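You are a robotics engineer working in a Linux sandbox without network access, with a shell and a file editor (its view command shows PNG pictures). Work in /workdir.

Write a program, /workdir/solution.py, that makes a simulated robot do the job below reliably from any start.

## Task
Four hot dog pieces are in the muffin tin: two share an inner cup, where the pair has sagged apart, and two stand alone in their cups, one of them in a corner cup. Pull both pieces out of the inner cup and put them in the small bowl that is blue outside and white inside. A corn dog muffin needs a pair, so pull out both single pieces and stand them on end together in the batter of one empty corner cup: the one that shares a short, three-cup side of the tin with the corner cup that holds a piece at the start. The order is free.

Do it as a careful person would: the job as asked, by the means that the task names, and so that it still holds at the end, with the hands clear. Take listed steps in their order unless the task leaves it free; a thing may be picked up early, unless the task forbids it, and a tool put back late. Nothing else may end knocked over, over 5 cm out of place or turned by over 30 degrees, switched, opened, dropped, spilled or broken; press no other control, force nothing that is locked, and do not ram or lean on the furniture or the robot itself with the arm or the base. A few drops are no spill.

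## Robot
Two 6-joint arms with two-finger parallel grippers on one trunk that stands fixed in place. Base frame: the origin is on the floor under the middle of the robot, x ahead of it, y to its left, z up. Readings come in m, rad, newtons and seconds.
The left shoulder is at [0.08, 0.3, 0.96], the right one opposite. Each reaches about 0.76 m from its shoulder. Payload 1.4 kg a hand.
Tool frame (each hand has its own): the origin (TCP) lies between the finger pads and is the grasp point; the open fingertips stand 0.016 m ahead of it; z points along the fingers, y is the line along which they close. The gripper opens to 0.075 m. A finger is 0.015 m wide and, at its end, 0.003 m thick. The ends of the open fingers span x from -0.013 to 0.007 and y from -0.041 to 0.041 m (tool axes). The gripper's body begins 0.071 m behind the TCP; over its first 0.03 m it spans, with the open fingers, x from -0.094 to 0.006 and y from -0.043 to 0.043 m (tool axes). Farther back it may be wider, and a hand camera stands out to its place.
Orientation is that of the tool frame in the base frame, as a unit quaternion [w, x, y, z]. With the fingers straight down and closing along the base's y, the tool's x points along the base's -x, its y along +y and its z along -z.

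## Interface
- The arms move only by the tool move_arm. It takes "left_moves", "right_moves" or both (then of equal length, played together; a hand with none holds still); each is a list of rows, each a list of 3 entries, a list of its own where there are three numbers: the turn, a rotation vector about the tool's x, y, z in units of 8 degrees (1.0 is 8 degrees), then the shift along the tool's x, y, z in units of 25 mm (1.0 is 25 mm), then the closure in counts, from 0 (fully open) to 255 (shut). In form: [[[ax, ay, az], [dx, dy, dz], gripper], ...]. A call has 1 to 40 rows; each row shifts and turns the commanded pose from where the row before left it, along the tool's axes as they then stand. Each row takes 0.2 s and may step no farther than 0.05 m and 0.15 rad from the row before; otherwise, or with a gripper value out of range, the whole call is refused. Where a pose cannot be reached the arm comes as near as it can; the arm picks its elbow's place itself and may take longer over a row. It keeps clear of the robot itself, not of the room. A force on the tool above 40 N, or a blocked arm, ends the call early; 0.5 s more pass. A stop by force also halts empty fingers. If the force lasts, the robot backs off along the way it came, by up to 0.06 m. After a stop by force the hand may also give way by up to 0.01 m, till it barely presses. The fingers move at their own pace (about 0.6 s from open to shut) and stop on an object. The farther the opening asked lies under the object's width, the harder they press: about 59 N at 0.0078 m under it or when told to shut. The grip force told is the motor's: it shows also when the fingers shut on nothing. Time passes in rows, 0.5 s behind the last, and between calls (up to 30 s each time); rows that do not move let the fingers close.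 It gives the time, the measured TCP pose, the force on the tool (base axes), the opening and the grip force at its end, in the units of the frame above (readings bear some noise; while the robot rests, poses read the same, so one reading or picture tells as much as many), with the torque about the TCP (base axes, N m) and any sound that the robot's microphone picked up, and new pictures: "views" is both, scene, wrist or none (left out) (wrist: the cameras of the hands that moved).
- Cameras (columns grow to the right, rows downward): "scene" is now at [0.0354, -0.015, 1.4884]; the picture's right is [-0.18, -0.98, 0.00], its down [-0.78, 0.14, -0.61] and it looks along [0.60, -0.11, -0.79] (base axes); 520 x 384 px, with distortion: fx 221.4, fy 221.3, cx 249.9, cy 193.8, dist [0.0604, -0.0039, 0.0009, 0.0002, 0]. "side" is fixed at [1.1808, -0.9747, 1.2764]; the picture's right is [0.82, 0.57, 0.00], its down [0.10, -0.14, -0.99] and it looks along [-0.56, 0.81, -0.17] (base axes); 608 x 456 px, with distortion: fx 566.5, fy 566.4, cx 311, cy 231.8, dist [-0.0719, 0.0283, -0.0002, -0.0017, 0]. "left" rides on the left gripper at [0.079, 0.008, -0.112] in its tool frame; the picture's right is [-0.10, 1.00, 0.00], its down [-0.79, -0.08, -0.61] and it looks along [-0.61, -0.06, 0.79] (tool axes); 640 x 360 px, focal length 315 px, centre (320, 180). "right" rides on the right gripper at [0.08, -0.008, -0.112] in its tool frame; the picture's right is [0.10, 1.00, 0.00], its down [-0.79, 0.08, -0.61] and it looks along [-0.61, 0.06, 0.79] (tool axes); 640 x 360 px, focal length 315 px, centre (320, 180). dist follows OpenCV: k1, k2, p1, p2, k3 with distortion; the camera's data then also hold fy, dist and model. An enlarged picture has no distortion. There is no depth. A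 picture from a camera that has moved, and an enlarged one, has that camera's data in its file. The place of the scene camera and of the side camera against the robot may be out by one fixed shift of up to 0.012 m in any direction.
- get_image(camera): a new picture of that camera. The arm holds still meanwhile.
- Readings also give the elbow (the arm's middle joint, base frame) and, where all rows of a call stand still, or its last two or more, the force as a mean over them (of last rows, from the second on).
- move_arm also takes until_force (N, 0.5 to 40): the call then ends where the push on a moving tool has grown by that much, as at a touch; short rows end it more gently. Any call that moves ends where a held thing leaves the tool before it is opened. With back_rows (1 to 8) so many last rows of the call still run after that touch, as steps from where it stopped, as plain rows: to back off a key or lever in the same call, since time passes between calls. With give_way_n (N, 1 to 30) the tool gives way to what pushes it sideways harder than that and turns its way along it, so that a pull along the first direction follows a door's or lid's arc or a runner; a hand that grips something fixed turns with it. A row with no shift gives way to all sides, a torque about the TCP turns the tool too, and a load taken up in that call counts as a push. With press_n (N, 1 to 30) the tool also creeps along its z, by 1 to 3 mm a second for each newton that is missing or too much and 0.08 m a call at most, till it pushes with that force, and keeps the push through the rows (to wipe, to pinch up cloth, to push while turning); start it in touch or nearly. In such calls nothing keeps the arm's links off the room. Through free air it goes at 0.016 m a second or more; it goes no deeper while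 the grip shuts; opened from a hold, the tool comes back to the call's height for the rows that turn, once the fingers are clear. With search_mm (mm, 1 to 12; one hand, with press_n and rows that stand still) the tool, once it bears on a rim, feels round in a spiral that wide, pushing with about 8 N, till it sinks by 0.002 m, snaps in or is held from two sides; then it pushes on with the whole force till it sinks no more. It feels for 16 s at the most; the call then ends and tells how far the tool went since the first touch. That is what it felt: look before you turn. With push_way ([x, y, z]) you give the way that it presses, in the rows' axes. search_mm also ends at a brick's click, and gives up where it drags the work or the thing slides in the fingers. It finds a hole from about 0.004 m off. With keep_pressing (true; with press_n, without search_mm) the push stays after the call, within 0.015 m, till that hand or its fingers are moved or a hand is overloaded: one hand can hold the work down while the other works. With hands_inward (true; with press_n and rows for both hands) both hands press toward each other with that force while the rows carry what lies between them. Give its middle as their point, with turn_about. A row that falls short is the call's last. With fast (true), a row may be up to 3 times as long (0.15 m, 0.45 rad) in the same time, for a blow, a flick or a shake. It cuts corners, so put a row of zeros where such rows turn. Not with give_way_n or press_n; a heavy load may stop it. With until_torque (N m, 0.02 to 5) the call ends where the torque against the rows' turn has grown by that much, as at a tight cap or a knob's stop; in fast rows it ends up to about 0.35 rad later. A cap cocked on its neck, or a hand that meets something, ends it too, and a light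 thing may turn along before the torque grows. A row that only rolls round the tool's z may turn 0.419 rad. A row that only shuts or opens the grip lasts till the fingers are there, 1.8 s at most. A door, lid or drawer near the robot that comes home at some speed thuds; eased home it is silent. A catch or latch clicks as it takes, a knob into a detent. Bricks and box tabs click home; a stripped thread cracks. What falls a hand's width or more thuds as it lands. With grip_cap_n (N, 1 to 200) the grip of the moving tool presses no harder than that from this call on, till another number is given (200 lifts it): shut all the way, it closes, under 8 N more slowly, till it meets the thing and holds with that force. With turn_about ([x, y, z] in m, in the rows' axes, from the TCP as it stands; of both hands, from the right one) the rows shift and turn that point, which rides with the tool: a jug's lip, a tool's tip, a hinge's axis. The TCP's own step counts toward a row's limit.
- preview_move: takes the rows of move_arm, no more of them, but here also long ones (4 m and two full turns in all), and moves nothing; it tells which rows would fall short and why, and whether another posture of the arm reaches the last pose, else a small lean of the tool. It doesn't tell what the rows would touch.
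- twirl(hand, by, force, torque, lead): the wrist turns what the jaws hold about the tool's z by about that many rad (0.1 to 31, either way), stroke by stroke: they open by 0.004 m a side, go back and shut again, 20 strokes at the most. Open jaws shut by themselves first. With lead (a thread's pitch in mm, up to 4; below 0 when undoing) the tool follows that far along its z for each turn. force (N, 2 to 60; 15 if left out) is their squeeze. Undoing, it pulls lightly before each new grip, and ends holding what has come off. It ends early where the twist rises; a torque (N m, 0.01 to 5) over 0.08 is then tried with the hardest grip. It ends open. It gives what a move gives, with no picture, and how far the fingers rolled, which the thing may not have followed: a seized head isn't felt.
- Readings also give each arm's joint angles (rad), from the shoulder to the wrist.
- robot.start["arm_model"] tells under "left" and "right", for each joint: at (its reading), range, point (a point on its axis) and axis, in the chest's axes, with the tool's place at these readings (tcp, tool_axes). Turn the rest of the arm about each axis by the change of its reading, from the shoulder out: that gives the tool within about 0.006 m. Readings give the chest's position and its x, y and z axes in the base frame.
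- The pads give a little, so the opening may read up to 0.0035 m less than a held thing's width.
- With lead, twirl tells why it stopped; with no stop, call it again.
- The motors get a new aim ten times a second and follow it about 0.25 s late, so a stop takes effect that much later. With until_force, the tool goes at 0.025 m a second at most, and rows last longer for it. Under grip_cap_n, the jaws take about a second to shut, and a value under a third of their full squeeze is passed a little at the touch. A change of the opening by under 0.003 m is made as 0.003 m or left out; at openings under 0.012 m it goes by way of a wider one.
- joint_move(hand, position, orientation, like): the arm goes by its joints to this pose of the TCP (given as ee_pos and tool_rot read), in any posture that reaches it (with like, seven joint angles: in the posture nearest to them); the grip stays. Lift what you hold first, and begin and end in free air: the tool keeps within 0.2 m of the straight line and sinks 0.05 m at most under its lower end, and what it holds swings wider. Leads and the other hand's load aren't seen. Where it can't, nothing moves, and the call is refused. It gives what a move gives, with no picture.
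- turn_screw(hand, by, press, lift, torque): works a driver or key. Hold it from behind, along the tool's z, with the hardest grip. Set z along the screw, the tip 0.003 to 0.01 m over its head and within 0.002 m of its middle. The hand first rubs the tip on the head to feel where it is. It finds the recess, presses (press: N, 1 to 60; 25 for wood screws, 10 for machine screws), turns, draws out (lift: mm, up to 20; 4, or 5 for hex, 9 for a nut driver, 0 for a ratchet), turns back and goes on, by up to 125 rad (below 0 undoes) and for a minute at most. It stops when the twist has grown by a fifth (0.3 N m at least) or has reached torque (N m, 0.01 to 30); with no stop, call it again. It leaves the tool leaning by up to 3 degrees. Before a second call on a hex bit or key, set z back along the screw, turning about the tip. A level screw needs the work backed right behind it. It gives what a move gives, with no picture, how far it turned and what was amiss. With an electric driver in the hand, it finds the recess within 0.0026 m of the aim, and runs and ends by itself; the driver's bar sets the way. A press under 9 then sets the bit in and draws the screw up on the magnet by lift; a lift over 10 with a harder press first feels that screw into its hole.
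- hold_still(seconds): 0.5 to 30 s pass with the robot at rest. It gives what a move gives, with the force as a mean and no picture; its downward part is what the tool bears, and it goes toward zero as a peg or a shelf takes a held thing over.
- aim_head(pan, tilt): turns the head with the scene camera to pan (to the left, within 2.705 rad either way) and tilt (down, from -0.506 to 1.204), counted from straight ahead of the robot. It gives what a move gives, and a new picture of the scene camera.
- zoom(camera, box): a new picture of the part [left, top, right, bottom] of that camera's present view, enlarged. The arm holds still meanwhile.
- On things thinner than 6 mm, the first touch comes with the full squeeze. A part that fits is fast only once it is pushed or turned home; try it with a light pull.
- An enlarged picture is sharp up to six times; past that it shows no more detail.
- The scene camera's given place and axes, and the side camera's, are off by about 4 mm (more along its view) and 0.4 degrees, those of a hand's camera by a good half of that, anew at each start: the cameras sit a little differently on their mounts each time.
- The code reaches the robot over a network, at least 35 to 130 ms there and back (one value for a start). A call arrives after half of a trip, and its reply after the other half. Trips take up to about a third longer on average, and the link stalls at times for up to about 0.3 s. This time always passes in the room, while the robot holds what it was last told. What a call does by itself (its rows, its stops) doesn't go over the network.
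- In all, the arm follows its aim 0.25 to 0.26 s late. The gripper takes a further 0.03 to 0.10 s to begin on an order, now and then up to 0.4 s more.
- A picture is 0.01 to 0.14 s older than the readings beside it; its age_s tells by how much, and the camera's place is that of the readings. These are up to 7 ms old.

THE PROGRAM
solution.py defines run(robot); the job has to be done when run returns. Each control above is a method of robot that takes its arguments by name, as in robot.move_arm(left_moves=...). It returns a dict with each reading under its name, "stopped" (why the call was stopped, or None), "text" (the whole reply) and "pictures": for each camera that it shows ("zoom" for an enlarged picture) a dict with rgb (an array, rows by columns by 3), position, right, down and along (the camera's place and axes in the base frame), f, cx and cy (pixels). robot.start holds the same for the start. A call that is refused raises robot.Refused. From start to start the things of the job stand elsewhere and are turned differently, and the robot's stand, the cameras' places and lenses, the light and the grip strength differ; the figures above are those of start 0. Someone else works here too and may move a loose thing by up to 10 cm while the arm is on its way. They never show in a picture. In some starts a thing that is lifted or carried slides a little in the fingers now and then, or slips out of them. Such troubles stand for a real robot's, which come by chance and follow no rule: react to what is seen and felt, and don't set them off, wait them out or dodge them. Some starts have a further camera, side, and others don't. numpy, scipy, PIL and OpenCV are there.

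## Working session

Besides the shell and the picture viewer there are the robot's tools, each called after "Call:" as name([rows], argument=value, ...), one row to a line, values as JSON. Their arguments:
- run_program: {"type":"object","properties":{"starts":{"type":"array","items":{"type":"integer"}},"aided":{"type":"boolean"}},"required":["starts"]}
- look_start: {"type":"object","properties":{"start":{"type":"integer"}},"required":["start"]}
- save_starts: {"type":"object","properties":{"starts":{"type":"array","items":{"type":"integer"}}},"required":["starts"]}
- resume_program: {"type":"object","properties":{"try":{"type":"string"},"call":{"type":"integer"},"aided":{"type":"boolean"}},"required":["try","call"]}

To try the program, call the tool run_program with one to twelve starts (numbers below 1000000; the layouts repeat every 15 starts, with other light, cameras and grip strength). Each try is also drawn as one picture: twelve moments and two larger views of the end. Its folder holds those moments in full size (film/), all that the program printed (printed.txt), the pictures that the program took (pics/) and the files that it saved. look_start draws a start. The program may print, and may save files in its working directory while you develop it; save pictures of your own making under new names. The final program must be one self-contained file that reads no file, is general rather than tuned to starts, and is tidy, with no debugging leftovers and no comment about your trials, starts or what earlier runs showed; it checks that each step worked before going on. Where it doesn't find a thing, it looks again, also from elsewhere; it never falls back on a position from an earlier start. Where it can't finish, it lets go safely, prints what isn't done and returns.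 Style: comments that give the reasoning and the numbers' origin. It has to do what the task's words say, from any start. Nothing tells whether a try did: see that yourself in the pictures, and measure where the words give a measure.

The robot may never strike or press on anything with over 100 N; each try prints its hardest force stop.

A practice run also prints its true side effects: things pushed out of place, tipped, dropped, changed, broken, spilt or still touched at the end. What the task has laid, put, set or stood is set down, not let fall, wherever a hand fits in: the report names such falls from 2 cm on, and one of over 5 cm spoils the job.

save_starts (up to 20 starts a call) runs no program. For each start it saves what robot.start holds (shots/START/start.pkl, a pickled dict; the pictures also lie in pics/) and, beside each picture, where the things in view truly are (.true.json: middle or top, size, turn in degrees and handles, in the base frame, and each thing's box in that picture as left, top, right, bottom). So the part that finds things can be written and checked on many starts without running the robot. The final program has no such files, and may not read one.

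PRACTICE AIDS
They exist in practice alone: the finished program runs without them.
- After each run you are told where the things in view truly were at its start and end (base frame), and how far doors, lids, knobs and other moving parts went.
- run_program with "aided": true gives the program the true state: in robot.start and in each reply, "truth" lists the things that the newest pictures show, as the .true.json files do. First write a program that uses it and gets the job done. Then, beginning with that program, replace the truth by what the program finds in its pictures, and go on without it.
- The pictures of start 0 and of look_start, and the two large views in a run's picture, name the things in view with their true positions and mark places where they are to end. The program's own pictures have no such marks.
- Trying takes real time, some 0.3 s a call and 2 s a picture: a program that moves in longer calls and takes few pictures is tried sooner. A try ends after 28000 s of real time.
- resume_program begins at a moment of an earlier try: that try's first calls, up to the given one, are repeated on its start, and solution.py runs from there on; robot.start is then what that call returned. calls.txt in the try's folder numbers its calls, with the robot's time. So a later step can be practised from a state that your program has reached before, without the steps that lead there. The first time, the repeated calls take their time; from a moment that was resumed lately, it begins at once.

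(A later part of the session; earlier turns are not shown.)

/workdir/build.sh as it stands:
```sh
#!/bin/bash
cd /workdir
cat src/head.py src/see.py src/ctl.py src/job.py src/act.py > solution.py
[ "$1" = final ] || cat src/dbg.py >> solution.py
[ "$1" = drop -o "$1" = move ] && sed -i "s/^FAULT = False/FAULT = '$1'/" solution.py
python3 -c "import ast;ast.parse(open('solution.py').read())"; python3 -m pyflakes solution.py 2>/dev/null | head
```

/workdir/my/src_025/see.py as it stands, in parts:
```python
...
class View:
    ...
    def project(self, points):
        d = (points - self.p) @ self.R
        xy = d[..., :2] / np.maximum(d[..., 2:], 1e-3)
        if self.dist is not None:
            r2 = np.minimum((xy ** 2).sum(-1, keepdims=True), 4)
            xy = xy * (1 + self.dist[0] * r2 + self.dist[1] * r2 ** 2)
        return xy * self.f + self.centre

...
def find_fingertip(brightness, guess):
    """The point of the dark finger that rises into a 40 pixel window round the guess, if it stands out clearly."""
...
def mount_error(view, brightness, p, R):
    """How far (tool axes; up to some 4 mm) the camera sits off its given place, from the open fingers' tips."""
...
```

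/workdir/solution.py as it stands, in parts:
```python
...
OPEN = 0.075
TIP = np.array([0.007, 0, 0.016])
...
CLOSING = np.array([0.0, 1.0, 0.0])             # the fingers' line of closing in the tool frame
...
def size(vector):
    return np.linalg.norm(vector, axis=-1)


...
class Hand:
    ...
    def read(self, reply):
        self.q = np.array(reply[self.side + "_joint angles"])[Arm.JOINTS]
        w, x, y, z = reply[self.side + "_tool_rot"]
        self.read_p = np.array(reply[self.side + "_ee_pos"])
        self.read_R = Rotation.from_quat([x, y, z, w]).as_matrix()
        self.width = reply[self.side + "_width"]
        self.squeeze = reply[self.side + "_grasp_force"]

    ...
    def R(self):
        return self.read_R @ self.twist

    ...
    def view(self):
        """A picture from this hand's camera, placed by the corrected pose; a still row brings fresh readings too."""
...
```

```bash
cd /workdir && sed -n 300,553p src/see.py
```

```text
        def residuals(x):
            r = miss(x)[used] * 2.5 / window    # grows only logarithmically below, so that false edges pull little
            return np.r_[np.sign(r) * np.sqrt(np.log1p(r ** 2) * peak[used]) * window / 5, x / spread]

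        x = least_squares(residuals, x, x_scale=spread, max_nfev=15).x
    motion, share = misplacement(x, pivot), (used & (np.abs(miss(x)) < 1.2)).sum() / max(visible.sum(), 40)
    return motion, 0 if off_by_a_row(view, thing, *motion) else share


# ---------------------------------------------------------------------------------------------------------------------
# The pieces
# ---------------------------------------------------------------------------------------------------------------------

FRINGE = np.array([0.0005, 0.0007, 0])      # blur makes the red patch this much wider than the piece
UPRIGHT = 0.4       # batter holds a piece up to about this lean; beyond it, it sinks against the cup's rim (45 degrees)
SLANTED = 0.95      # up to this lean, closing fingers can right a piece about its foot
LYING = 1.35        # beyond this lean, either end may be taken for the top

# How far a fit may stray from its guess: shift of the top (3), turn about the piece's own axes (3), length.
LOOSE = np.array([0.01, 0.01, 0.01, 0.3, 0.3, 0.4, 0.003])
CLOSE = np.array([0.003, 0.003, 0.002, 0.05, 0.05, 0.1, 0.001])
IN_HAND = np.array([0.0025, 0.0015, 0.0025, 0.03, 0.05, 0.05, 0.002])


class Piece:
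    """A flat stick with rounded ends: its top, the direction up from its foot, and the normal of its broad face."""

    def __init__(self, top, up, face, length=PIECE_LENGTH):
        self.top, self.up, self.length = np.array(top), unit(up), length
        self.face = unit(face - (face @ self.up) * self.up)
        self.axes = np.c_[np.cross(self.face, self.up), self.face, self.up]
        self.foot = self.at(length)
        self.middle = self.at(length / 2)
        self.lean = np.arccos(min(abs(self.up[2]), 1))

    def at(self, depth):
        """The point on its axis so far from the top."""
        return self.top - np.multiply.outer(depth, self.up)

    def displaced(self, R, t):
        return Piece(R @ self.top + t, R @ self.up, R @ self.face, self.length)

    def reversed(self):
        return Piece(self.foot, -self.up, self.face, self.length)

    def spun(self, angle):
        return Piece(self.top, self.up, turn(angle * self.up) @ self.face, self.length)

    def varied(self, x):
        axes = self.axes @ turn(x[3:6])
        return Piece(self.top + x[:3], axes[:, 2], axes[:, 1], self.length + x[6])

    def half_width(self, direction):
        return size(direction @ self.axes[:, :2] * PIECE_HALF[:2])

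    def distance(self, points):
        """To its surface, taken as 5 mm round a flat core."""
        depth = np.clip((self.top - points) @ self.up, 0.005, self.length - 0.005)
        offset = (points - self.at(depth)) @ self.axes
        offset[..., 0] = np.maximum(np.abs(offset[..., 0]) - 0.005, 0)
        return size(offset) - 0.005

    def outline(self, view, pixels):
        """Each pixel's distance from the axis (1 on the outline of an ellipsoid swept along it), and from where."""
        ends = self.at(np.array([PIECE_HALF[2], self.length - PIECE_HALF[2]]))
        top, foot, *spokes = view.project(np.r_[ends, ends[0] + (self.axes * (PIECE_HALF + FRINGE)).T])
        spokes = np.array(spokes) - top
        scale = np.linalg.cholesky(np.linalg.inv(spokes.T @ spokes + 0.01 * np.eye(2)))
        u, line = (pixels - top) @ scale, (foot - top) @ scale
        share = np.clip(u @ line / (line @ line + 1e-9), 0, 1)
        return size(u - share[:, None] * line), ends[0] + share[:, None] * (ends[1] - ends[0])

    def cover(self, view, pixels, softness):
        """1 inside the outline and 0 outside, with a soft edge that a fit can feel its way along."""
        return 0.5 + 0.5 * np.tanh((1 - self.outline(view, pixels)[0]) / softness)


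def patch_round(piece, view, counter, margin):
    """Pixels, 1.2 mm apart, on and round a piece, without those where it may be hidden."""
    per_m = view.f / size(piece.middle - view.p)
    ends, pad = view.project(np.array([piece.top, piece.foot])), (PIECE_HALF[0] + margin) * per_m
    low, high = np.clip([ends.min(0) - pad, ends.max(0) + pad], 0, view.red.shape[::-1])
    step = 0.0012 * per_m
    pixels = np.mgrid[low[0]:high[0] + 1:step, low[1]:high[1] + 1:step].reshape(2, -1).T
    reach, points = piece.outline(view, pixels)
    keep = (reach < 1 + margin / 0.005) & (sample(view.free, pixels) > 0.99)
    keep[keep] = (sample(view.red, pixels[keep]) > 0.7) | ~counter.hidden(view, points[keep] - 0.003 * UP)
    return pixels[keep]


def fit_piece(guess, views, counter, spread, others=()):
    """The piece whose outlines best cover the red that the others leave, its match and its merit.

    The match is overlap over union. The merit, pixels explained less pixels wrong, ranks rival fits of one patch.
    """

    def intrusion(piece):
        """An outline leaves open where a piece's hidden part lies, but that is not in tin, worktop or another piece."""
        axis = piece.at(np.linspace(0.006, piece.length - 0.006, 6))
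        overlaps = [0.004 - other.distance(axis) for other in others]
        return np.max([counter.tin.in_metal(axis), WORKTOP + 0.003 - axis[:, 2]] + overlaps, 0)

    x = np.zeros(7)
    for margin, softness, greed in ((0.014, 0.6, 0.15), (0.008, 0.35, 0.25), (0.006, 0.25, 0.4)):
        patches = []
        for view in views:
            pixels = patch_round(guess.varied(x), view, counter, margin)
            ahead = [other for other in others if (other.middle - view.p) @ view.R[:, 2] > 0.06]
            taken = np.max([np.zeros(len(pixels))] + [other.cover(view, pixels, softness) for other in ahead], 0)
            patches.append((view, pixels, sample(view.red, pixels), taken))

        def residuals(x):
            """Nearby pixels err alike, so each counts 0.4. Red left over counts less at first: it may be another's."""
            piece = guess.varied(x)
            excess = np.concatenate([np.maximum(piece.cover(view, pixels, softness), taken) - red
                                     for view, pixels, red, taken in patches])
            return np.r_[excess * np.where(excess > 0, 0.4, greed), intrusion(piece) / 0.001, x / spread]

        x = least_squares(residuals, x, x_scale=spread, max_nfev=12).x
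    piece, shared, either, seen = guess.varied(x), 0, 0, 0
    for view, pixels, red, taken in patches:
        inside, own = piece.outline(view, pixels)[0] < 1, taken < 0.3
        shared += (red * inside)[own].sum()
        either += np.maximum(red, inside)[own].sum()
        seen += (red * inside).sum()
    # A speck is no match: 120 pixels are 1 cm of a piece. One that stands behind another must show that much once.
    return piece, min(shared / max(either, 120), seen / (120 * len(views))), 2 * shared - either


def red_points(views, counter, centre, radius):
    """Points of a 2.5 mm lattice over the counter that are red in two views and in all that can see them."""
    x, y, z = np.mgrid[-radius:radius:0.0025, -radius:radius:0.0025, WORKTOP + 0.002:WORKTOP + 0.085:0.0025]
    points = np.stack([x + centre[0], y + centre[1], z], -1).reshape(-1, 3)
    points = points[sum(sample(view.red * view.free, view.project(points)) > 0.5 for view in views) >= 2]
    points = points[points[:, 2] > counter.height(points, BATTER_DIP)]
    for view in views:
        pixels = view.project(points)
        in_sight = (sample(view.free, pixels) > 0.99) & ~counter.hidden(view, points + 0.003 * UP)
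        points = points[~in_sight | (sample(view.red, pixels) > 0.5)]
    return points


def guesses_for(cluster, counter):
    """A piece along the cluster's long way and, over a cup, also ones that stand in it or lean on its rim."""
    middle = cluster.mean(0)

    def along(up, face):
        return Piece(middle + up * ((cluster - middle) @ up).max(), up, face)

    long_way = np.linalg.svd(cluster - middle, full_matrices=False)[2][0]
    long_way *= np.sign(long_way[2])
    guesses = [along(long_way, UP + 0.1 * CLOSING)]
    cup = counter.tin.cup_at(middle - 0.01 * long_way)
    if cup is not None:
        up = unit(middle - counter.tin.cups[cup] + 0.06 * UP)
        guesses += [along(up, face) for face in level(np.radians([30, 90, 150]))]
        guesses.append(along(unit(unit((middle - counter.tin.cups[cup]) * [1, 1, 0]) + 0.5 * UP), UP))
    return guesses


def rests_outside_bowl(piece, counter):
    """Lines of sight to different red things can cross in mid-air; a real piece rests on something."""
    axis = piece.at(np.linspace(0, piece.length, 12))
    gap = (axis[:, 2] - counter.height(axis, BATTER_DIP)).min()
    return gap < 0.012 and counter.bowl.radius(piece.middle) > BOWL_RIM - 0.005


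def find_pieces(views, counter, centre, radius, expected=()):
    """All pieces round centre, outside the bowl: the expected ones that still match, then whatever red is left."""

    def best_fit(guesses, others):
        fits = [fit_piece(guess, views, counter, LOOSE, others) for guess in guesses]
        return max(fits, key=lambda fit: fit[2])[:2]

    def refit(pieces, least):
        """Fits each in turn beside the others, and drops the worst till all match at least so well."""
        pieces = list(pieces)
        while pieces:
            matches = [0] * len(pieces)
            for k in 2 * list(range(len(pieces))):
                pieces[k], matches[k] = best_fit([pieces[k]], pieces[:k] + pieces[k + 1:])
            if min(matches) > least:
                break
            del pieces[np.argmin(matches)]
        return pieces

    for view in views:      # lines of sight to what is in the bowl would cross again behind it
        view.free *= 1 - counter.bowl.contents(view)
    # A true fit matches by 0.8 to 0.9. The bar is higher for expected pieces, lest a stale place hide a fallen one;
    # and one that has toppled is sought anew, since a fit from its old pose may have it fall the wrong way.
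    pieces = [piece for piece in refit(expected, 0.72)
              if piece.lean < UPRIGHT or any(size(piece.top - old.top) < 0.008 for old in expected)]
    points, confirmed = red_points(views, counter, centre, radius), len(pieces)
    for piece in pieces:
        points = points[piece.distance(points) > 0.005]
    for _ in range(12):
        if len(points) < 25:
            break
        sparse = points[::len(points) // 400 + 1]
        densest = sparse[(size(sparse[:, None] - sparse) < 0.012).sum(1).argmax()]
        near = size(points - densest) < 0.025
        piece, match = best_fit(guesses_for(points[near], counter), pieces)
        explained = piece.distance(points) < 0.005
        if match > 0.5 and explained.sum() > 20 and rests_outside_bowl(piece, counter):
            pieces.append(piece if piece.up[2] > 0 else piece.reversed())
            points = points[~explained]
        else:
            points = points[~near]
    # Outlines are much alike for mirrored facings, so each new piece is tried with three, now that all are known.
    for k in range(confirmed, len(pieces)):
        pieces[k] = best_fit(map(pieces[k].spun, np.radians([0, 60, -60])), pieces[:k] + pieces[k + 1:])[0]
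    return pieces if len(pieces) == confirmed else refit(pieces, 0.5)


# ---------------------------------------------------------------------------------------------------------------------
# The gripper in its own camera's picture
# ---------------------------------------------------------------------------------------------------------------------

# Corners of a finger in the tool frame, y from its pad: a wedge that widens from the tip to the gripper's body.
FINGER = np.array([[0.007, 0, 0.016], [0.001, 0, 0.016], [0.007, 0.003, 0.016], [0.001, 0.003, 0.016], [-0.015, 0, 0],
                   [0.007, 0, -0.062], [0.007, 0.024, -0.062], [-0.07, 0, -0.062], [-0.07, 0.024, -0.062]])


def mask_gripper(view, p, R, width):
    for side in (1, -1):
        corners = (FINGER + width / 2 * CLOSING) * [1, side, 1]
        outline = cv2.convexHull(view.project(p + corners @ R.T).astype(np.int32))
        cv2.fillConvexPoly(view.free, outline, 0)
        cv2.polylines(view.free, [outline], True, 0, 9)
    view.free[int(view.project(p + R @ [0.007, 0, -0.055])[1]):] = 0


def find_fingertip(brightness, guess):
    """The point of the dark finger that rises into a 40 pixel window round the guess, if it stands out clearly."""
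    corner = np.round(guess).astype(int) - 20
    grey = brightness[corner[1]:corner[1] + 44, corner[0]:corner[0] + 41]
    finger, behind = np.percentile(grey[-12:], 20), np.percentile(grey[:12], 30)
    labels, _ = ndimage.label(grey < 0.55 * finger + 0.45 * behind)
    if behind < 1.8 * finger + 10 or not labels[-1].any():
        return None
    rows, columns = np.nonzero(labels == np.bincount(labels[-1][labels[-1] > 0]).argmax())
    pointed = rows.min() > 2 and np.ptp(columns[rows < rows.min() + 8]) < 20
    return corner + [columns[rows < rows.min() + 3].mean(), rows.min() - 0.5] if pointed else None


def mount_error(view, brightness, p, R):
    """How far (tool axes; up to some 4 mm) the camera sits off its given place, from the open fingers' tips."""
    tips = p + np.array([TIP + side * (OPEN / 2 + 0.0019) * CLOSING for side in (1, -1)]) @ R.T
    found = [find_fingertip(brightness, guess) for guess in view.project(tips)]
    if any(pixel is None for pixel in found):
        return None
    return least_squares(lambda x: np.r_[(view.project(tips - R @ x) - found).ravel(), x / 0.004],
                         np.zeros(3), x_scale=0.001).x
```

```bash
cd /workdir && cat src/job.py
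```

```text
# ---------------------------------------------------------------------------------------------------------------------
# Planning: every pose is the cheapest of a fan of headings and tilts. A cost term is (deviation / what is harmless)
# squared, so sums under about 4 are comfortable; a pose that collides or is out of reach costs infinity.
# ---------------------------------------------------------------------------------------------------------------------

TILTS = np.radians(np.arange(10, 66, 2.5))          # the arms reach the counter only with the fingers tilted forward
SWINGS = np.radians(np.arange(-52.5, 53, 7.5))      # headings, either side of the line from the shoulder
FINGER_POINTS = 64                                  # the first so many of hand_points lie on the fingers


def pad_point(depth):
    """The point on the middle line of the wedge-shaped pads so far from their tip (tool frame)."""
    return np.array([0.004, 0, 0.016]) - depth * np.array([0.37, 0, 0.93])


def hand_points(width):
    """Balls that stand for the gripper (tool frame). The camera hangs under a tilted hand and often comes lowest.

    Their radii grow with the distance from the fingertips, for the 3 degrees that the hand may be turned wrong.
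    """
    back = np.array([0, 0.006, 0.013, 0.022, 0.033, 0.046, 0.06, 0.078])
    fingers = [np.c_[x, side * (width / 2 + thickness), TIP[2] - back] for side in (1, -1)
               for x in (TIP[0] + 0 * back, 0.001 - 0.9 * back) for thickness in (0 * back, 0.003 + 0.27 * back)]
    body = [[0.006, y, z] for y in (-0.043, -0.02, 0, 0.02, 0.043) for z in (-0.071, -0.1, -0.13)]
    stalk = [[x, 0, -0.118] for x in (0.025, 0.045, 0.065)]
    camera = [[0.083, y, -0.118] for y in (-0.018, 0, 0.018)]
    points = np.concatenate(fingers + [body, stalk, camera])
    radii = 0.001 + 0.05 * size((points - TIP)[:, ::2])
    radii[-len(camera):] += 0.014
    return points, radii


def off_line(a, b):
    """The angle between two lines with these headings."""
    return np.abs((a - b + np.pi / 2) % np.pi - np.pi / 2)


def beyond(value, allowed, scale):
    """Cost of what a value has over the allowed."""
    return (np.maximum(value - allowed, 0) / scale) ** 2


def cheapest(cost, p, R):
    return cost.min(), p[cost.argmin()], R[cost.argmin()]


class Grasp:
    """A hand's pose and opening round a piece, so far from its top; across means by its edges instead of its faces."""

    def __init__(self, hand, p, R, opening, piece=None, from_top=0, across=False):
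        self.hand, self.p, self.R, self.opening = hand, p, R, opening
        self.piece, self.from_top, self.across = piece, from_top, across

    def resembles(self, other):
        return self.hand is other.hand and size(self.p - other.p) < 0.008 and self.R[:, 2] @ other.R[:, 2] > 0.96

    def held(self):
        """The piece in the tool frame once the fingers have shut, which squares it to them and centres it."""
        piece = self.piece
        depth = piece.length if piece.lean < SLANTED else self.from_top     # it turns about its foot or the grip
        pivot, up = (piece.at(depth) - self.p) @ self.R * [1, 0, 1], unit(piece.up @ self.R * [1, 0, 1])
        return Piece(pivot + depth * up, up, np.cross(up, CLOSING) if self.across else CLOSING, piece.length)


class Planner:
    """What is known of the counter, and the poses for moving its pieces. A cup of None stands for the bowl."""

    def __init__(self, hands, counter):
        self.hands, self.counter = hands, counter
        self.pieces = {}                    # by name, those that are not in the bowl
        self.pair, self.singles = [], []    # their names
        self.goal = None                    # the corner cup that the singles go to
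        self.in_bowl = {}                   # by name, where they were set down in the bowl, from its middle
        self.fell_short = []                # hand and cup of routes that proved out of reach on the way
        self.made = []                      # name and grasp of each closing; one that is called for again has failed

    def others(self, *names):
        return [piece for name, piece in self.pieces.items() if name not in names]

    def cup_of(self, piece):
        return self.counter.tin.cup_at(piece.at(0.7 * piece.length))

    @staticmethod
    def reach_cost(hand, p, R):
        """A nearly straight elbow leaves no reserve for corrections."""
        q, miss = hand.joints_for(p, R)
        elbow = q[:, Arm.ELBOW]
        return np.where((miss < 0.001) & (elbow > 0.56), beyond(-elbow, -0.85, 0.2), np.inf)

    def pose_cost(self, cost, hand, p, R, width, pieces):
        """Adds collisions and reach for the poses worth the work. All but the fingers should keep 15 mm clear."""
        cost = np.where(cost < 60, cost, np.inf)
        live = np.isfinite(cost)
        points, radii = hand_points(width)
        points = p[live, None] + points @ R[live].transpose(0, 2, 1)
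        gaps = np.min([self.counter.clearance(points)] + [piece.distance(points) for piece in pieces], 0) - radii
        cost[live] += np.where(gaps.min(1) > -0.001, beyond(-gaps[:, FINGER_POINTS:].min(1), -0.015, 0.01), np.inf)
        live = np.isfinite(cost)
        if live.any():
            cost[live] += self.reach_cost(hand, p[live], R[live])
        return cost

    def headroom(self, p, R, width):
        """How far the fingers could still go down from each pose."""
        points = p[:, None] + hand_points(width)[0][:FINGER_POINTS] @ R.transpose(0, 2, 1)
        return (points[..., 2] - self.counter.height(points)).min(1)

    def grasps(self, hand, piece, from_top, across, slack, others):
        """The best grasp for each tilt, with the open fingers slack wider than the piece."""
        yaw, tilt = grid(heading(piece.top - hand.shoulder) + SWINGS, TILTS)
        R, point = tool_axes(yaw, tilt), piece.at(from_top)
        closing = R[:, :, 1]
        sideways, forward = closing @ piece.up, level(yaw) @ piece.up

        # The fingers turn a piece square from up to some 45 degrees. By its edges it can twist out, so that costs more
        # than handing it on through a cup.
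        by_edges, by_faces = np.abs(closing @ piece.axes[:, :2]).T
        skew = np.arctan2(by_faces, by_edges) if across else np.arctan2(by_edges, by_faces)
        cost = (skew / 0.5) ** 2 + (skew / 0.8) ** 8 + ((tilt - 0.6) / 0.5) ** 2 + 4 * across + 0.024 / slack - 1
        opening = slack + (0.02 if across else 0.01)
        if piece.lean < SLANTED:
            # The hand is centred over the foot and opened wider, so that closing rights a piece that leans sideways.
            # If it also leans forward, it would slide off the finger.
            shift = np.clip(sideways * (piece.length - 0.015), -(OPEN - opening) / 2, (OPEN - opening) / 2)
            cost += (sideways * forward / 0.15) ** 2
        else:
            # A fallen piece is not swung round by more than some 30 degrees; the pads would catch only a corner of it.
            shift = np.zeros(len(R))
            cost += (sideways / 0.35) ** 2 + (sideways / 0.45) ** 8
        widest = abs(shift[cost.argmin()])
        opening, shift = opening + 2 * widest, np.clip(shift, -widest, widest)

        # The piece goes as deep between the pads as the ground allows; for one that lies flat, the tips nearly touch.
        margin = 0.003 if point[2] - self.counter.height(point) > 0.012 else 0.0005
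        p, depths = np.zeros((len(R), 3)), np.zeros(len(R))
        for depth in (0.004, 0.006, 0.008, 0.01, 0.012, 0.014):
            there = point - shift[:, None] * closing - R @ pad_point(depth)
            fits = (self.headroom(there, R, opening) > margin) | (depths == 0)
            p[fits], depths[fits] = there[fits], depth
        lift = np.maximum(margin - self.headroom(p, R, opening), 0)
        p += lift[:, None] * UP
        cost += ((0.014 - depths) / (0.012 if piece.lean < SLANTED else 0.006)) ** 2 + (lift / 0.002) ** 2

        for other in others:    # none may be swept up by the closing fingers
            swept = point + np.linspace(-0.5, 0.5, 9)[:, None, None] * opening * closing - shift[:, None] * closing
            cost[other.distance(swept).min(0) < 0.002] = np.inf
        cost = self.pose_cost(cost, hand, p, R, opening, others)
        best = cost.reshape(len(TILTS), -1).argmin(1) + len(SWINGS) * np.arange(len(TILTS))
        return [(cost[k], Grasp(hand, p[k], R[k], opening, piece, from_top, across))
                for k in best if np.isfinite(cost[k])]

    def stand_pose(self, hand, name, held, cup):
        """Cost and pose for standing a held piece on a cup's floor: batter holds only what is deep and upright.

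        A piece taken up lying may not come upright at any tilt. It is then leant on the rim, to be taken anew.
        """
        centre = self.counter.tin.cups[cup]
        mates = [piece for piece in self.others(name) if self.cup_of(piece) == cup]
        plumb = np.arctan2(-held.up[0], -held.up[2])    # the tilt that makes it upright
        tilts = np.r_[plumb + np.radians([0, -4, 4, -8, 8]), TILTS[np.abs(TILTS - plumb) > 0.17]]
        yaw, tilt = grid(heading(centre - hand.shoulder) + SWINGS, tilts)
        R, side, lean = tool_axes(yaw, tilt), level(yaw + np.pi / 2), np.abs(tilt - plumb)
        cost = np.minimum((lean / 0.06) ** 2, 8 + 20 * lean) + (off_line(yaw, self.counter.tin.yaw) / 1.2) ** 2
        cost[lean > (0.25 if mates else LYING)] = np.inf
        # The depth is good to about 3 mm. Too deep is harmless, for the piece then slides in the light grip.
        foot = np.tile(np.r_[centre[:2], CUP_FLOOR - 0.003], (len(R), 1))
        if mates:
            # Face to face, with 1 cm between them for a finger to open in, and within the cup's floor.
            mate = mates[0].at(0.012)
            apart = 0.0105 + mates[0].half_width(side) + held.half_width(CLOSING)
            foot[:, :2] = (mate - side * (apart * np.sign(side @ (mate - centre)))[:, None])[:, :2]
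            cost += np.minimum((off_line(yaw + np.pi / 2, heading(mates[0].face)) / 0.25) ** 2, 3)
            cost += beyond(size((foot - centre)[:, :2]), 0.016, 0.003)
        else:
            leaning = lean > 0.2
            if cup == self.goal and name in self.singles:
                foot[~leaning] += 0.01 * side[~leaning]     # leaves room for the second
            # A leaning piece is set where it just touches the rim, or else with its foot off the floor.
            lean, half = np.clip(lean, 0.2, LYING), held.half_width(np.cross(held.up, CLOSING))
            offset = np.clip(CUP_RIM - half / np.cos(lean) - (TIN_TOP - CUP_FLOOR) * np.tan(lean), -0.01, 0.012)
            over_rim = TIN_TOP + half / np.sin(lean) - (CUP_RIM - offset) / np.tan(lean)
            foot[leaning] += (offset[:, None] * unit(R @ held.up * [1, 1, 0]))[leaning]
            foot[leaning, 2] = np.maximum(over_rim, CUP_FLOOR)[leaning]
        p, opening = foot - R @ held.foot, 2 * held.half_width(CLOSING) + 0.006
        p[:, 2] += np.maximum(0.001 - self.headroom(p, R, opening), 0)
        strangers = [piece for piece in self.others(name) if piece not in mates]
        return cheapest(self.pose_cost(cost, hand, p, R, opening, strangers), p, R)

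    def bowl_pose(self, hand, name, held):
        """Cost and pose for setting a held piece down 3 mm over the bowl's floor, beside what is already there."""
        bowl = self.counter.bowl
        yaw, tilt, back, aside = grid(heading(bowl.centre - hand.shoulder) + SWINGS[1::2], TILTS[::2],
                                      [0, 0.02], [-0.015, 0.015])
        R, opening = tool_axes(yaw, tilt), 2 * held.half_width(CLOSING) + 0.015
        up = R @ held.up
        spot = bowl.centre - back[:, None] * level(yaw) + aside[:, None] * level(yaw + np.pi / 2)
        p = spot - R @ held.at(0.75 * held.length)
        axis = p[:, None] + held.at(np.linspace(0, held.length, 5)) @ R.transpose(0, 2, 1)
        p[:, 2] -= (axis[..., 2] - bowl.floor(axis)).min(1) - 0.003 - 0.004 * size(up[:, :2])
        fall = np.maximum(0.006 - self.headroom(p, R, opening), 0)
        p[:, 2] += fall
        # Best is a piece that leans 20 degrees toward the hand: the camera then clears the rim.
        cost = np.minimum(size(up + 0.35 * level(yaw) - UP) / 0.5, 1.5) ** 2 + back / 0.02 + (fall / 0.008) ** 2
        for offset in self.in_bowl.values():
            cost += beyond(-size((spot - bowl.centre - offset)[:, :2]), -0.02, 0.01)
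        return cheapest(self.pose_cost(cost, hand, p, R, opening, self.others(name)), p, R)

    def placing(self, hand, name, held, cup):
        return self.bowl_pose(hand, name, held) if cup is None else self.stand_pose(hand, name, held, cup)

    def route(self, name, piece, cup):
        """The grasp, by either hand, that costs least together with setting the piece down; and that cost."""
        ends = [piece, piece.reversed()] if piece.lean > LYING else [piece]
        # Near its top is best for standing it. The top of a fallen piece rests on the rim, where fingers can't go deep.
        from_top = [0.01, 0.022] if piece.lean > SLANTED else [0.01]
        grasps = [(cost + 3 * sum(name == whose and grasp.resembles(old) for whose, old in self.made), grasp)
                  for way in product(self.hands, ends, from_top, (False, True), (0.024, 0.012))
                  for cost, grasp in self.grasps(*way, self.others(name))]
        best, tried = (np.inf, None), set()
        for cost, grasp in sorted(grasps, key=lambda option: option[0]):
            held = grasp.held()
            kind = grasp.hand, grasp.from_top, round(np.arctan2(held.up[0], held.up[2]) / 0.04)
            if cost < best[0] and kind not in tried:    # what is held alike is set down alike
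                tried.add(kind)
                total = cost + self.placing(grasp.hand, name, held, cup)[0]
                total += 5 * self.fell_short.count((grasp.hand, cup))
                if total < best[0]:
                    best = total, grasp
        return best

    def free_cups(self, name):
        """Cups with no other piece in or on them, those first that both arms reach best."""
        cups = self.counter.tin.cups
        free = [k for k, cup in enumerate(cups) if all(piece.distance(cup) > CUP_RIM for piece in self.others(name))]
        return sorted(free, key=lambda k: max(size(cups[k] - hand.shoulder) for hand in self.hands))

    def plan(self, name):
        """The next grasp for a piece, or None, and the cup to take it to.

        Where no hand reaches both ends well, it is stood in a free cup on the way, for the other hand to take on.
        """
        piece, target = self.pieces[name], self.goal if name in self.singles else None
        best = *self.route(name, piece, target), target
        for cup in self.free_cups(name)[:3]:
            if best[0] > 4 and cup != target:
                top = np.r_[self.counter.tin.cups[cup][:2], CUP_FLOOR + piece.length]
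                onward = 2 + self.route(name, Piece(top, UP, CLOSING, piece.length), target)[0]
                if onward < best[0]:
                    cost, grasp = self.route(name, piece, cup)
                    if cost + onward < best[0]:
                        best = cost + onward, grasp, cup
        return best[1:]

    def press_plan(self):
        """A grasp round both singles, with the fingertips just over the tin, or None."""
        a, b = (self.pieces[name] for name in self.singles)
        between, middle = (a.at(0.012) - b.at(0.012)) * [1, 1, 0], (a.at(0.012) + b.at(0.012)) / 2
        facing = heading(a.face + b.face * np.sign(a.face @ b.face))
        opening = min(size(between) + a.half_width(unit(between)) + b.half_width(unit(between)) + 0.024, OPEN)
        plans = []
        for hand in self.hands:
            yaw, tilt = grid(heading(middle - hand.shoulder) + SWINGS, TILTS)
            R = tool_axes(yaw, tilt)
            p = middle - R @ pad_point(0.014)
            p[:, 2] = TIN_TOP + 0.004 - (R @ TIP)[:, 2]
            cost = (level(yaw) @ between / 0.004) ** 2 + ((tilt - 0.6) / 0.5) ** 2
            cost += (off_line(yaw + np.pi / 2, facing) / 0.6) ** 2
            plans.append((*cheapest(self.pose_cost(cost, hand, p, R, opening, []), p, R), hand))
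        cost, p, R, hand = min(plans, key=lambda plan: plan[0])
        return Grasp(hand, p, R, opening) if np.isfinite(cost) else None
```

```bash
cd /workdir && cat src/act.py
```

```text
# ---------------------------------------------------------------------------------------------------------------------
# The job
# ---------------------------------------------------------------------------------------------------------------------

# Expected errors (shift, turn) for the rim fits. A hand is read about 1 cm and 3 degrees off, and that changes by half
# as much between postures; the bowl's one circle tells little about turns. The scene camera is off by under a degree,
# so there it is mainly the thing's own place that is sought.
FIRST_FIT = np.array([0.01] * 3 + [0.05] * 3)
NEXT_FIT = np.array([0.006] * 3 + [0.025] * 3)
BOWL_FIT = np.array([0.008] * 3 + [0.015] * 3)
SCENE_TIN_FIT = np.array([0.008, 0.008, 0.006, 0.01, 0.01, 0.04])
SCENE_BOWL_FIT = np.array([0.012, 0.012, 0.003, 0.002, 0.002, 0.002])

TOGETHER = 0.005        # a gap that is within what the pictures can tell from touching
MOST_STEPS = 24         # the job takes 6 to 8, and a fallen piece about 3 more
MOST_SETBACKS = 8


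class Job(Planner):
    def __init__(self, robot):
        super().__init__([Hand(robot, "left"), Hand(robot, "right")], Counter())
        self.robot = robot
        self.scene = None                           # the scene camera's whole view
        self.scene_fix = np.eye(3), np.zeros(3)     # corrects its pose so that the tin lies level at its height
        self.views = {}                             # for each piece, the enlarged scene view it was last found in
        self.bowl_red = 0
        self.load = None                            # name, grasp, the piece in the tool frame, the cup it goes to
        self.not_found = []                         # a piece's name for each search that was in vain
        self.presses = self.setbacks = 0

    # Finding the tin and the bowl

    def park(self, hand):
        """Before its shoulder and turned outward, an arm is clear of the counter, the other and the head's view."""
        yaw = hand.sign * np.radians(25)
        home = np.r_[(hand.shoulder + 0.28 * level(yaw))[:2], HOVER + 0.02]
        if size(hand.p - home) > 0.03:
            hand.rise()
            hand.move((home, tool_axes(yaw, np.radians(38))), step=0.04)

    def zoom(self, centre, half):
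        """An enlarged scene view of the box with this centre and these half sides."""
        pixels = self.scene.project(centre + np.array(grid(*[(-h, h) for h in half])).T)
        box = np.clip([np.floor(pixels.min(0)), np.ceil(pixels.max(0))], 0, self.scene.red.shape[::-1])
        try:
            view = View(self.robot.zoom(camera="scene", box=box.astype(int).ravel().tolist())["pictures"]["zoom"])
        except self.robot.Refused as refusal:
            raise Setback(f"no enlarged picture: {refusal}") from None
        view.displace(*self.scene_fix)
        return view

    def candidates(self, known, spot):
        """Places to try: where the thing was last seen, then what the head spots ahead, left, right and lower."""
        if known:
            yield known
        for pan, tilt in ((0, 0.8), (0.35, 0.85), (-0.35, 0.85), (0, 1.0)):
            self.scene = View(self.robot.aim_head(pan=pan, tilt=tilt)["pictures"]["scene"])
            yield from spot(self.scene)

    def locate_tin(self):
        """Finds the tin and returns its enlarged view."""
        old = self.counter.tin
        for guess in self.candidates(old, spot_tins):
            self.scene_fix = np.eye(3), np.zeros(3)
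            view = self.zoom(guess.centre, np.abs(guess.axes[:, :2]) @ TIN_HALF + 0.025)
            (R, t), quality = fit_rims(view, guess, guess.centre, SCENE_TIN_FIT)
            if quality > 0.76:      # a fit that is off by a whole row has at most 9 of the 12 rims
                break
        else:
            raise Setback("the muffin tin is not to be seen")
        seen = R @ guess.centre + t
        tin = Tin(seen, heading(R @ guess.axes[:, 0]))
        fix = tin.axes @ (R @ guess.axes).T
        self.scene_fix = fix, tin.centre - fix @ seen
        view.displace(*self.scene_fix)
        if old:     # if it has been moved, its cups keep their numbers and its pieces went along
            if np.cos(tin.yaw - old.yaw) < 0:
                tin = Tin(tin.centre, tin.yaw + np.pi)
            R = tin.axes @ old.axes.T
            for name, piece in self.pieces.items():
                if old.outside(piece.middle) < 0:
                    self.pieces[name] = piece.displaced(R, tin.centre - R @ old.centre)
        self.counter.tin = tin
        return view

    def locate_bowl(self):
        """Finds the bowl, by its size and its blue outside, and returns its enlarged view."""
        for guess in self.candidates(self.counter.bowl, spot_bowls):
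            view = self.zoom(guess.centre - 0.03 * UP, [0.1, 0.1, 0.035])
            (R, t), quality = fit_rims(view, guess, guess.centre, SCENE_BOWL_FIT)
            bowl = Bowl(R @ guess.centre + t)
            _, _, wall, inside, blue = bowl.probes(view)
            if quality > 0.7 and np.median(sample(blue, view.project(wall)) - sample(blue, view.project(inside))) > 0.2:
                self.counter.bowl = bowl
                return view
        raise Setback("the blue bowl is not to be seen")

    def locate_both(self):
        for hand in self.hands:
            self.park(hand)
        return self.locate_tin(), self.locate_bowl()

    # Finding the pieces

    def look(self, hand, target, bearing):
        """A hand's view of the target from about 0.3 m and that far round to its own side; None if there is none."""
        yaw, tilt, distance = grid(-hand.sign * np.radians(np.arange(-15, 71, 5)), np.radians(np.arange(25, 51, 5)),
                                   [0.3, 0.34, 0.38])
        R = tool_axes(yaw, tilt)
        # The picture begins 8 degrees off the fingers' direction and their tips show at 29; the target goes between.
        p = target - distance[:, None] * tool_axes(yaw, tilt + np.radians(23))[:, :, 2] - R @ CAMERA
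        cost = ((-hand.sign * yaw - bearing) / 0.25) ** 2 + ((tilt - 0.55) / 0.2) ** 2 + (distance - 0.3) / 0.05
        cost[np.minimum(p, p + R @ CAMERA)[:, 2] < HOVER - 0.025] = np.inf
        cost, p, R = cheapest(cost + self.reach_cost(hand, p, R), p, R)
        if not np.isfinite(cost):
            return None
        hand.move((p, R), step=0.04)
        view = hand.view()
        self_placed = (hand.register(view, self.counter.tin, FIRST_FIT, 0.5)
                       or hand.register(view, self.counter.bowl, BOWL_FIT, 0.6))
        self.park(hand)
        return view if self_placed else None

    def survey(self, scene, target, centre, radius, expected):
        """The pieces round centre, from the scene view and two hand views; after a setback, from other sides."""
        views = [scene]
        for bearing in np.roll([0.87, 0.6, 0.3], -self.setbacks):
            for hand in self.hands:
                view = len(views) < 3 and self.look(hand, target, bearing)
                if view:
                    views.append(view)
        if len(views) < 3:
            raise Setback("the hands' cameras make out neither the tin nor the bowl")
        return find_pieces(views, self.counter, centre, radius, expected)

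    def survey_tin(self, scene):
        """The pieces in and on the tin. The hands aim at the middle of the red that the scene view shows there."""
        tin, height = self.counter.tin, TIN_TOP + 0.015
        rows, columns = np.nonzero(cv2.erode(scene.red, np.ones((3, 3))) > 0.9)
        rays = scene.rays(np.c_[columns, rows].astype(float))
        spots = scene.p + rays * (height - scene.p[2]) / rays[:, 2:]
        spots = spots[tin.outside(spots) < 0]
        middle = (spots.min(0) + spots.max(0)) / 2 if len(spots) else tin.centre
        expected = [piece for piece in self.others() if tin.outside(piece.middle) < 0]
        found = self.survey(scene, np.r_[middle[:2], height], tin.centre, 0.21, expected)
        return [piece for piece in found if tin.outside(piece.middle) < 0.01][:len(self.pieces) or None]

    def name_pieces(self, found):
        """Tells the pair from the singles by their cups, and the goal from the single in a corner."""
        cups = [self.cup_of(piece) for piece in found]
        pair, singles = ([k for k, cup in enumerate(cups) if cup is not None and cups.count(cup) == n] for n in (2, 1))
        corners = [cups[k] for k in singles if cups[k] in CORNER_MATES]
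        if len(pair) != 2 or len(singles) != 2 or len(corners) != 1:
            raise Setback("a pair and two single pieces, one in a corner cup, are not what is seen")
        self.goal = CORNER_MATES[corners[0]]
        pair.sort(key=lambda k: found[k].lean)      # the upright one first: that makes room to right the other
        singles.sort(key=lambda k: cups[k] != corners[0])
        self.pair = ["upright piece of the pair", "sagging piece of the pair"]
        self.singles = ["single piece from the corner", "other single piece"]
        for name, k in zip(self.pair + self.singles, pair + singles):
            # The foot is hidden, but an upright piece stands on the floor. A leaning one is taken to be short, so that
            # it is set down too deep, where it slides in the fingers, rather than too high.
            piece = found[k]
            length = (piece.top[2] - CUP_FLOOR) / piece.up[2] if piece.lean < UPRIGHT else 0.05
            self.pieces[name] = Piece(piece.top, piece.up, piece.face, np.clip(length, 0.045, 0.068))

    def note(self, name, piece, scene):
        """Takes over a new pose, but keeps the known length."""
        length = self.pieces[name].length
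        top = piece.top if piece.lean < LYING else piece.middle + piece.up * length / 2
        self.pieces[name], self.views[name] = Piece(top, piece.up, piece.face, length), scene

    def update(self):
        """Looks at everything afresh, and so checks what the last step did."""
        scene, bowl_view = self.locate_both()
        found = self.survey_tin(scene)
        if not self.pair:
            self.name_pieces(found)
        # The root favours "one piece went far and the others stayed" over "several shifted a little".
        names = list(self.pieces)
        moved = np.array([[size(old.at(0.015) - new.at(0.015)) for new in found] for old in self.others()])
        rows, columns = linear_sum_assignment(np.sqrt(moved.reshape(len(names), len(found))))
        for row, column in zip(rows, columns):
            self.note(names[row], found[column], scene)
        red = self.counter.bowl.red_area(bowl_view)
        for row, name in enumerate(names):
            if row not in rows:
                self.account_for(name, red)
        self.bowl_red = red

    def account_for(self, name, red):
        """A piece that has left the tin shows as new red in the bowl (3 to 12 cm²), or is sought on the counter."""
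        bowl, last = self.counter.bowl, self.pieces[name].middle
        on_its_way = name in self.pair and self.made and self.made[-1][0] == name
        arrived = on_its_way and bowl.radius(last) < 0.15 and red > self.bowl_red + 0.0002
        if not arrived:
            place = np.r_[last[:2], WORKTOP + 0.02]
            scene = self.zoom(place, [0.17, 0.17, 0.02])
            nearby = [piece for piece in self.others() if size(piece.middle - place) < 0.12]
            strays = [piece for piece in self.survey(scene, place, place, 0.16, nearby)
                      if all(size(piece.middle - other.middle) > 0.012 for other in self.others(name))]
            if strays:
                self.note(name, min(strays, key=lambda piece: size(piece.middle - place)), scene)
                return
            # It may also lie behind the first piece, or have pushed that out of sight.
            arrived = on_its_way and bowl.radius(last) < BOWL_RIM and red > 0.0001
        if arrived:
            self.in_bowl[name] = self.pieces[name].foot - bowl.centre
        else:
            self.not_found.append(name)
            if self.not_found.count(name) < 3:      # after looks from all three sides, the job goes on without it
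                raise Setback(f"the {name} is not to be seen")
        del self.pieces[name]

    # Handling them

    @staticmethod
    def hover(hand, p, R, back, height):
        """A view from over p and a little back, in nearly the final posture, so that its correction holds there."""
        hand.move((np.r_[p[:2], height] - back * level(heading(R[:, 2])), R))
        return hand.view()

    def approach(self, grasp):
        hand = grasp.hand
        view = self.hover(hand, grasp.p, grasp.R, 0.05, max(grasp.p[2], TIN_TOP + 0.02) + 0.065)
        if not hand.register(view, self.counter.tin, NEXT_FIT, 0.45):
            if self.counter.tin.outside(grasp.p) < 0:
                raise Setback("the tin is not where it was")
            hand.register(view, self.counter.bowl, BOWL_FIT, 0.5)
        return view

    def pick(self, name, grasp, cup):
        piece, hand, R = self.pieces[name], grasp.hand, grasp.R
        views = [self.approach(grasp), self.views[name]]
        seen, match, _ = fit_piece(piece, views, self.counter, CLOSE, self.others(name))
        if match < 0.5 or size(seen.middle - piece.middle) > 0.008:
            raise Setback(f"the {name} is not where it was")
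        depth = (piece.top - grasp.piece.at(grasp.from_top)) @ piece.up
        p = grasp.p + (seen.at(depth) - piece.at(depth)) * [1, 1, 0]
        hand.jaws(grasp.opening)
        if piece.lean < SLANTED and grasp.opening > 0.055:
            # Wide-open tips sweep over the cup's rim as they close, so they go the last bit down only when inside it.
            hand.lower(p + 0.003 * UP, R)
            hand.narrow(0.026)
            hand.creep(p, R)
        else:
            hand.lower(p - 0.0015 * UP * (piece.lean > LYING), R)   # a lying piece is too thin to stop short of
        self.made.append((name, grasp))
        hand.pinch(grasp.across)
        grasp.across = hand.width > 0.013
        grasp.p = grasp.p + (hand.p - p) * UP
        self.load = name, grasp, grasp.held(), cup
        hand.rise()

    def put(self):
        name, grasp, held, target = self.load
        hand = grasp.hand
        if hand.squeeze < HELD / 2:
            raise Setback(f"the {name} is not in the fingers")
        # The pose as corrected on the way can put a target at the limit of the reach beyond it.
        for cup in [target] + self.free_cups(name)[:4]:
            cost, p, R = self.placing(hand, name, held, cup)
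            if np.isfinite(cost):
                break
            self.fell_short.append((hand, cup))
        else:
            self.put_back()
            raise Setback(f"the {hand.side} hand finds no place for the {name}")
        what, thing, spread, back = (("bowl", self.counter.bowl, BOWL_FIT, 0.03) if cup is None else
                                     ("tin", self.counter.tin, NEXT_FIT, 0.01))
        view = self.hover(hand, p, R, back, HOVER)
        if not hand.register(view, thing, spread, 0.45):
            self.locate_both()
            raise Setback(f"the {what} is not where it was")
        # The same picture shows the whole piece, and so whether it has slid in the fingers.
        seen, match, _ = fit_piece(held.displaced(hand.R, hand.p), [view], self.counter, IN_HAND, self.others(name))
        if match > 0.5:
            held = seen.displaced(hand.R.T, -hand.R.T @ hand.p)
            cost, *pose = self.placing(hand, name, held, cup)
            if np.isfinite(cost):
                p, R = pose
        hand.move((np.r_[p[:2], HOVER], R))
        try:
            hand.lower(p, R)
        except Setback:
            if hand.p[2] > p[2] + 0.012:    # lower down, it is the foot that has landed and slides in the light grip
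                raise
        self.release(held, 0.015 if cup is None else 0.006)

    def release(self, held, slack):
        """Opens only by slack till the fingers are up, so that they push nothing beside the piece."""
        name, hand = self.load[0], self.load[1].hand
        placed = held.displaced(hand.R, hand.p)
        self.pieces[name] = Piece(placed.top, placed.up, placed.face, self.pieces[name].length)
        self.load = None
        hand.jaws(hand.width + slack)
        hand.rise()
        hand.jaws(OPEN)

    def put_back(self):
        _, grasp, held, _ = self.load
        grasp.hand.rise()
        grasp.hand.move((np.r_[grasp.p[:2], HOVER], grasp.R))
        grasp.hand.lower(grasp.p, grasp.R)
        self.release(held, 0.01)

    def press_together(self):
        """Closes the gap that the finger needed: shuts round both singles till they just touch."""
        self.presses += 1
        grasp = self.press_plan()
        if grasp is None:
            raise Setback("neither hand gets round both single pieces")
        hand = grasp.hand
        self.approach(grasp)
        hand.jaws(grasp.opening)
        hand.lower(grasp.p, grasp.R)
        closing, pieces = hand.R[:, 1], [self.pieces[name] for name in self.singles]
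        halves = [piece.half_width(closing) for piece in pieces]
        hand.narrow(2 * sum(halves) + 0.003)
        if hand.squeeze < HELD:
            hand.jaws(2 * sum(halves) - 0.001)
        hand.steady_squeeze()
        hand.jaws(hand.width + 0.012)
        # The next look starts from where they should now be: either side of the TCP, and righted.
        order = np.sign((pieces[0].top - pieces[1].top) @ closing)
        for name, piece, offset in zip(self.singles, pieces, (order * halves[1], -order * halves[0])):
            top = piece.top + closing * (offset - (piece.top - hand.p) @ closing)
            self.pieces[name] = Piece(top, piece.up - closing * (piece.up @ closing), piece.face, piece.length)
        hand.rise()
        hand.jaws(OPEN)

    # The course of the job

    def stands(self, name, lean=UPRIGHT):
        """Whether this is a single that stands in the goal cup, its foot well down in the batter.

        Once the two are pressed together they prop each other, and their merged outlines read up to 7 degrees too much.
        """
        piece, most = self.pieces.get(name), lean + 0.12 * (self.presses > 0)
        return (piece and name in self.singles and self.cup_of(piece) == self.goal and piece.lean < most
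                and piece.foot[2] < CUP_FLOOR + 0.012)

    def gap(self):
        """Between the singles, near their tops."""
        a, b = (self.pieces[name] for name in self.singles)
        between = (a.at(0.012) - b.at(0.012)) * [1, 1, 0]
        return size(between) - a.half_width(unit(between)) - b.half_width(unit(between))

    def todo(self):
        """The pieces still to be moved, one that is in the goal cup's way first."""
        names = [name for name in self.pieces if not self.stands(name)]
        return sorted(names, key=lambda name: self.cup_of(self.pieces[name]) != self.goal)

    def step(self):
        """Does the next thing that is missing; False if a fresh look shows nothing more to do."""
        if self.load:
            self.put()
            return True
        self.update()
        for name in self.todo():
            grasp, cup = self.plan(name)
            if grasp:
                self.pick(name, grasp, cup)
                self.put()
                return True
        if all(self.stands(name, SLANTED) for name in self.singles) and self.gap() > TOGETHER and self.presses < 2:
            self.press_together()
            return True
        if self.todo():
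            raise Setback("no hand can take the " + " or the ".join(self.todo()))
        return False

    def recover(self):
        """After a setback: feels whether the load is still held, lets go of anything else, and lifts both hands."""
        if self.load:
            name, grasp, held, _ = self.load
            if grasp.hand.steady_squeeze() < HELD / 2:
                self.pieces[name] = held.displaced(grasp.hand.R, grasp.hand.p)      # it will be sought under there
                self.load = None
        for hand in self.hands:
            empty = not self.load or hand is not self.load[1].hand
            if empty and hand.width < 0.024:
                hand.jaws(hand.width + 0.012)
            with suppress(Setback):
                hand.rise()
            if empty and hand.closure:
                hand.jaws(OPEN)

    def prepare(self):
        """The hands begin lower than the counter and close to its edge: back off, then up, then a first picture."""
        for hand in self.hands:
            back = hand.p - [0.02, 0, 0]
            hand.move((back, hand.R), (np.r_[back[:2], max(back[2], WORKTOP + 0.08)], hand.R))
            self.park(hand)
            hand.view()

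    def do(self):
        """True if the last look showed nothing more to do. Otherwise a held piece is put back and the arms park."""
        with suppress(Setback):
            self.prepare()
        for _ in range(MOST_STEPS):
            try:
                if not self.step():
                    return True
            except Setback as setback:
                print("Setback:", setback)
                self.recover()
                self.setbacks += 1
                if self.setbacks == MOST_SETBACKS:
                    break
        if self.load:
            with suppress(Setback):
                self.put_back()
        for hand in self.hands:
            with suppress(Setback):
                self.park(hand)
        return False

    def undone(self):
        if not self.pair:
            return ["the pieces were not found, and nothing was moved"]
        missing = [f"the {name} is not in the bowl" for name in self.pair if name not in self.in_bowl]
        missing += [f"the {name} does not stand in the corner cup" for name in self.singles if not self.stands(name)]
        return missing or (["the single pieces stand apart"] if self.gap() > TOGETHER else [])


def run(robot):
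    job = Job(robot)
    checked = job.do()
    missing = job.undone() or ([] if checked else ["the last look at the result"])
    print("Not done: " + "; ".join(missing) if missing else "Done.")
```

```bash
cd /workdir && python3 - <<'E'
import re
s=open('src/see.py').read()
old=s[s.index('def mount_error'):]
new='''def mount_error(view, brightness, p, R):
    """How far (tool axes) the camera sits off its given place, from the open fingers' tips; None if they don't show.

    It is off by about 2 mm along each axis; over four times that means a shadow has been taken for a finger.
    """
    tips = p + np.array([TIP + side * (OPEN / 2 + 0.0019) * CLOSING for side in (1, -1)]) @ R.T
    found = [find_fingertip(brightness, guess) for guess in view.project(tips)]
    if any(pixel is None for pixel in found):
        return None
    error = least_squares(lambda x: np.r_[(view.project(tips - R @ x) - found).ravel(), x / 0.004],
                          np.zeros(3), x_scale=0.001).x
    return error if size(error) < 0.0085 else None
'''
open('src/see.py','w').write(s.replace(old,new))
E
./build.sh final && awk 'length>120' solution.py; grep -n -i -E "fault|dbg|truth|pickle|open\(|trial|start [0-9]|debug" solution.py; wc solution.py; python3 e20.py runs/027_start108 right 2>&1 | tail -8;  python3 e20.py runs/027_start108 left 2>&1 | tail -8
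cp -r src my/src_028; cp solution.py my/solution_028.py
```

```text
312:    rng = np.random.default_rng(seed)
 1597 10962 83932 solution.py
009_right.png [404.9 145.9 236.6 131.6] [None, array([218.4, 120.5])] None
019_right.png [404.9 145.9 236.6 131.6] [None, array([238.7, 135.5])] None
064_right.png [404.9 145.9 236.6 131.6] [array([402.6, 149.5]), array([238.7, 135.5])] [ 3.2 -0.3 -2. ]
105_right.png [404.9 145.9 236.6 131.6] [array([402.6, 149.5]), array([238.7, 135.5])] [ 3.2 -0.3 -2. ]
147_right.png [404.9 145.9 236.6 131.6] [array([402.6, 149.5]), array([238.7, 135.5])] [ 3.2 -0.3 -2. ]
/004_left.png [402.2 128.2 232.6 142.7] [array([404.6, 127.5]), array([250.3, 130.5])] None
/015_left.png [402.2 128.2 232.6 142.7] [array([404.6, 127.5]), None] None
/024_left.png [402.2 128.2 232.6 142.7] [array([404.6, 127.5]), None] None
/060_left.png [402.2 128.2 232.6 142.7] [array([404.6, 127.5]), array([236.5, 141.5])] [ 0.4 -1.4 -1.4]
/069_left.png [402.2 128.2 232.6 142.7] [array([404.6, 127.5]), array([236.5, 141.5])] [ 0.4 -1.4 -1.4]
```

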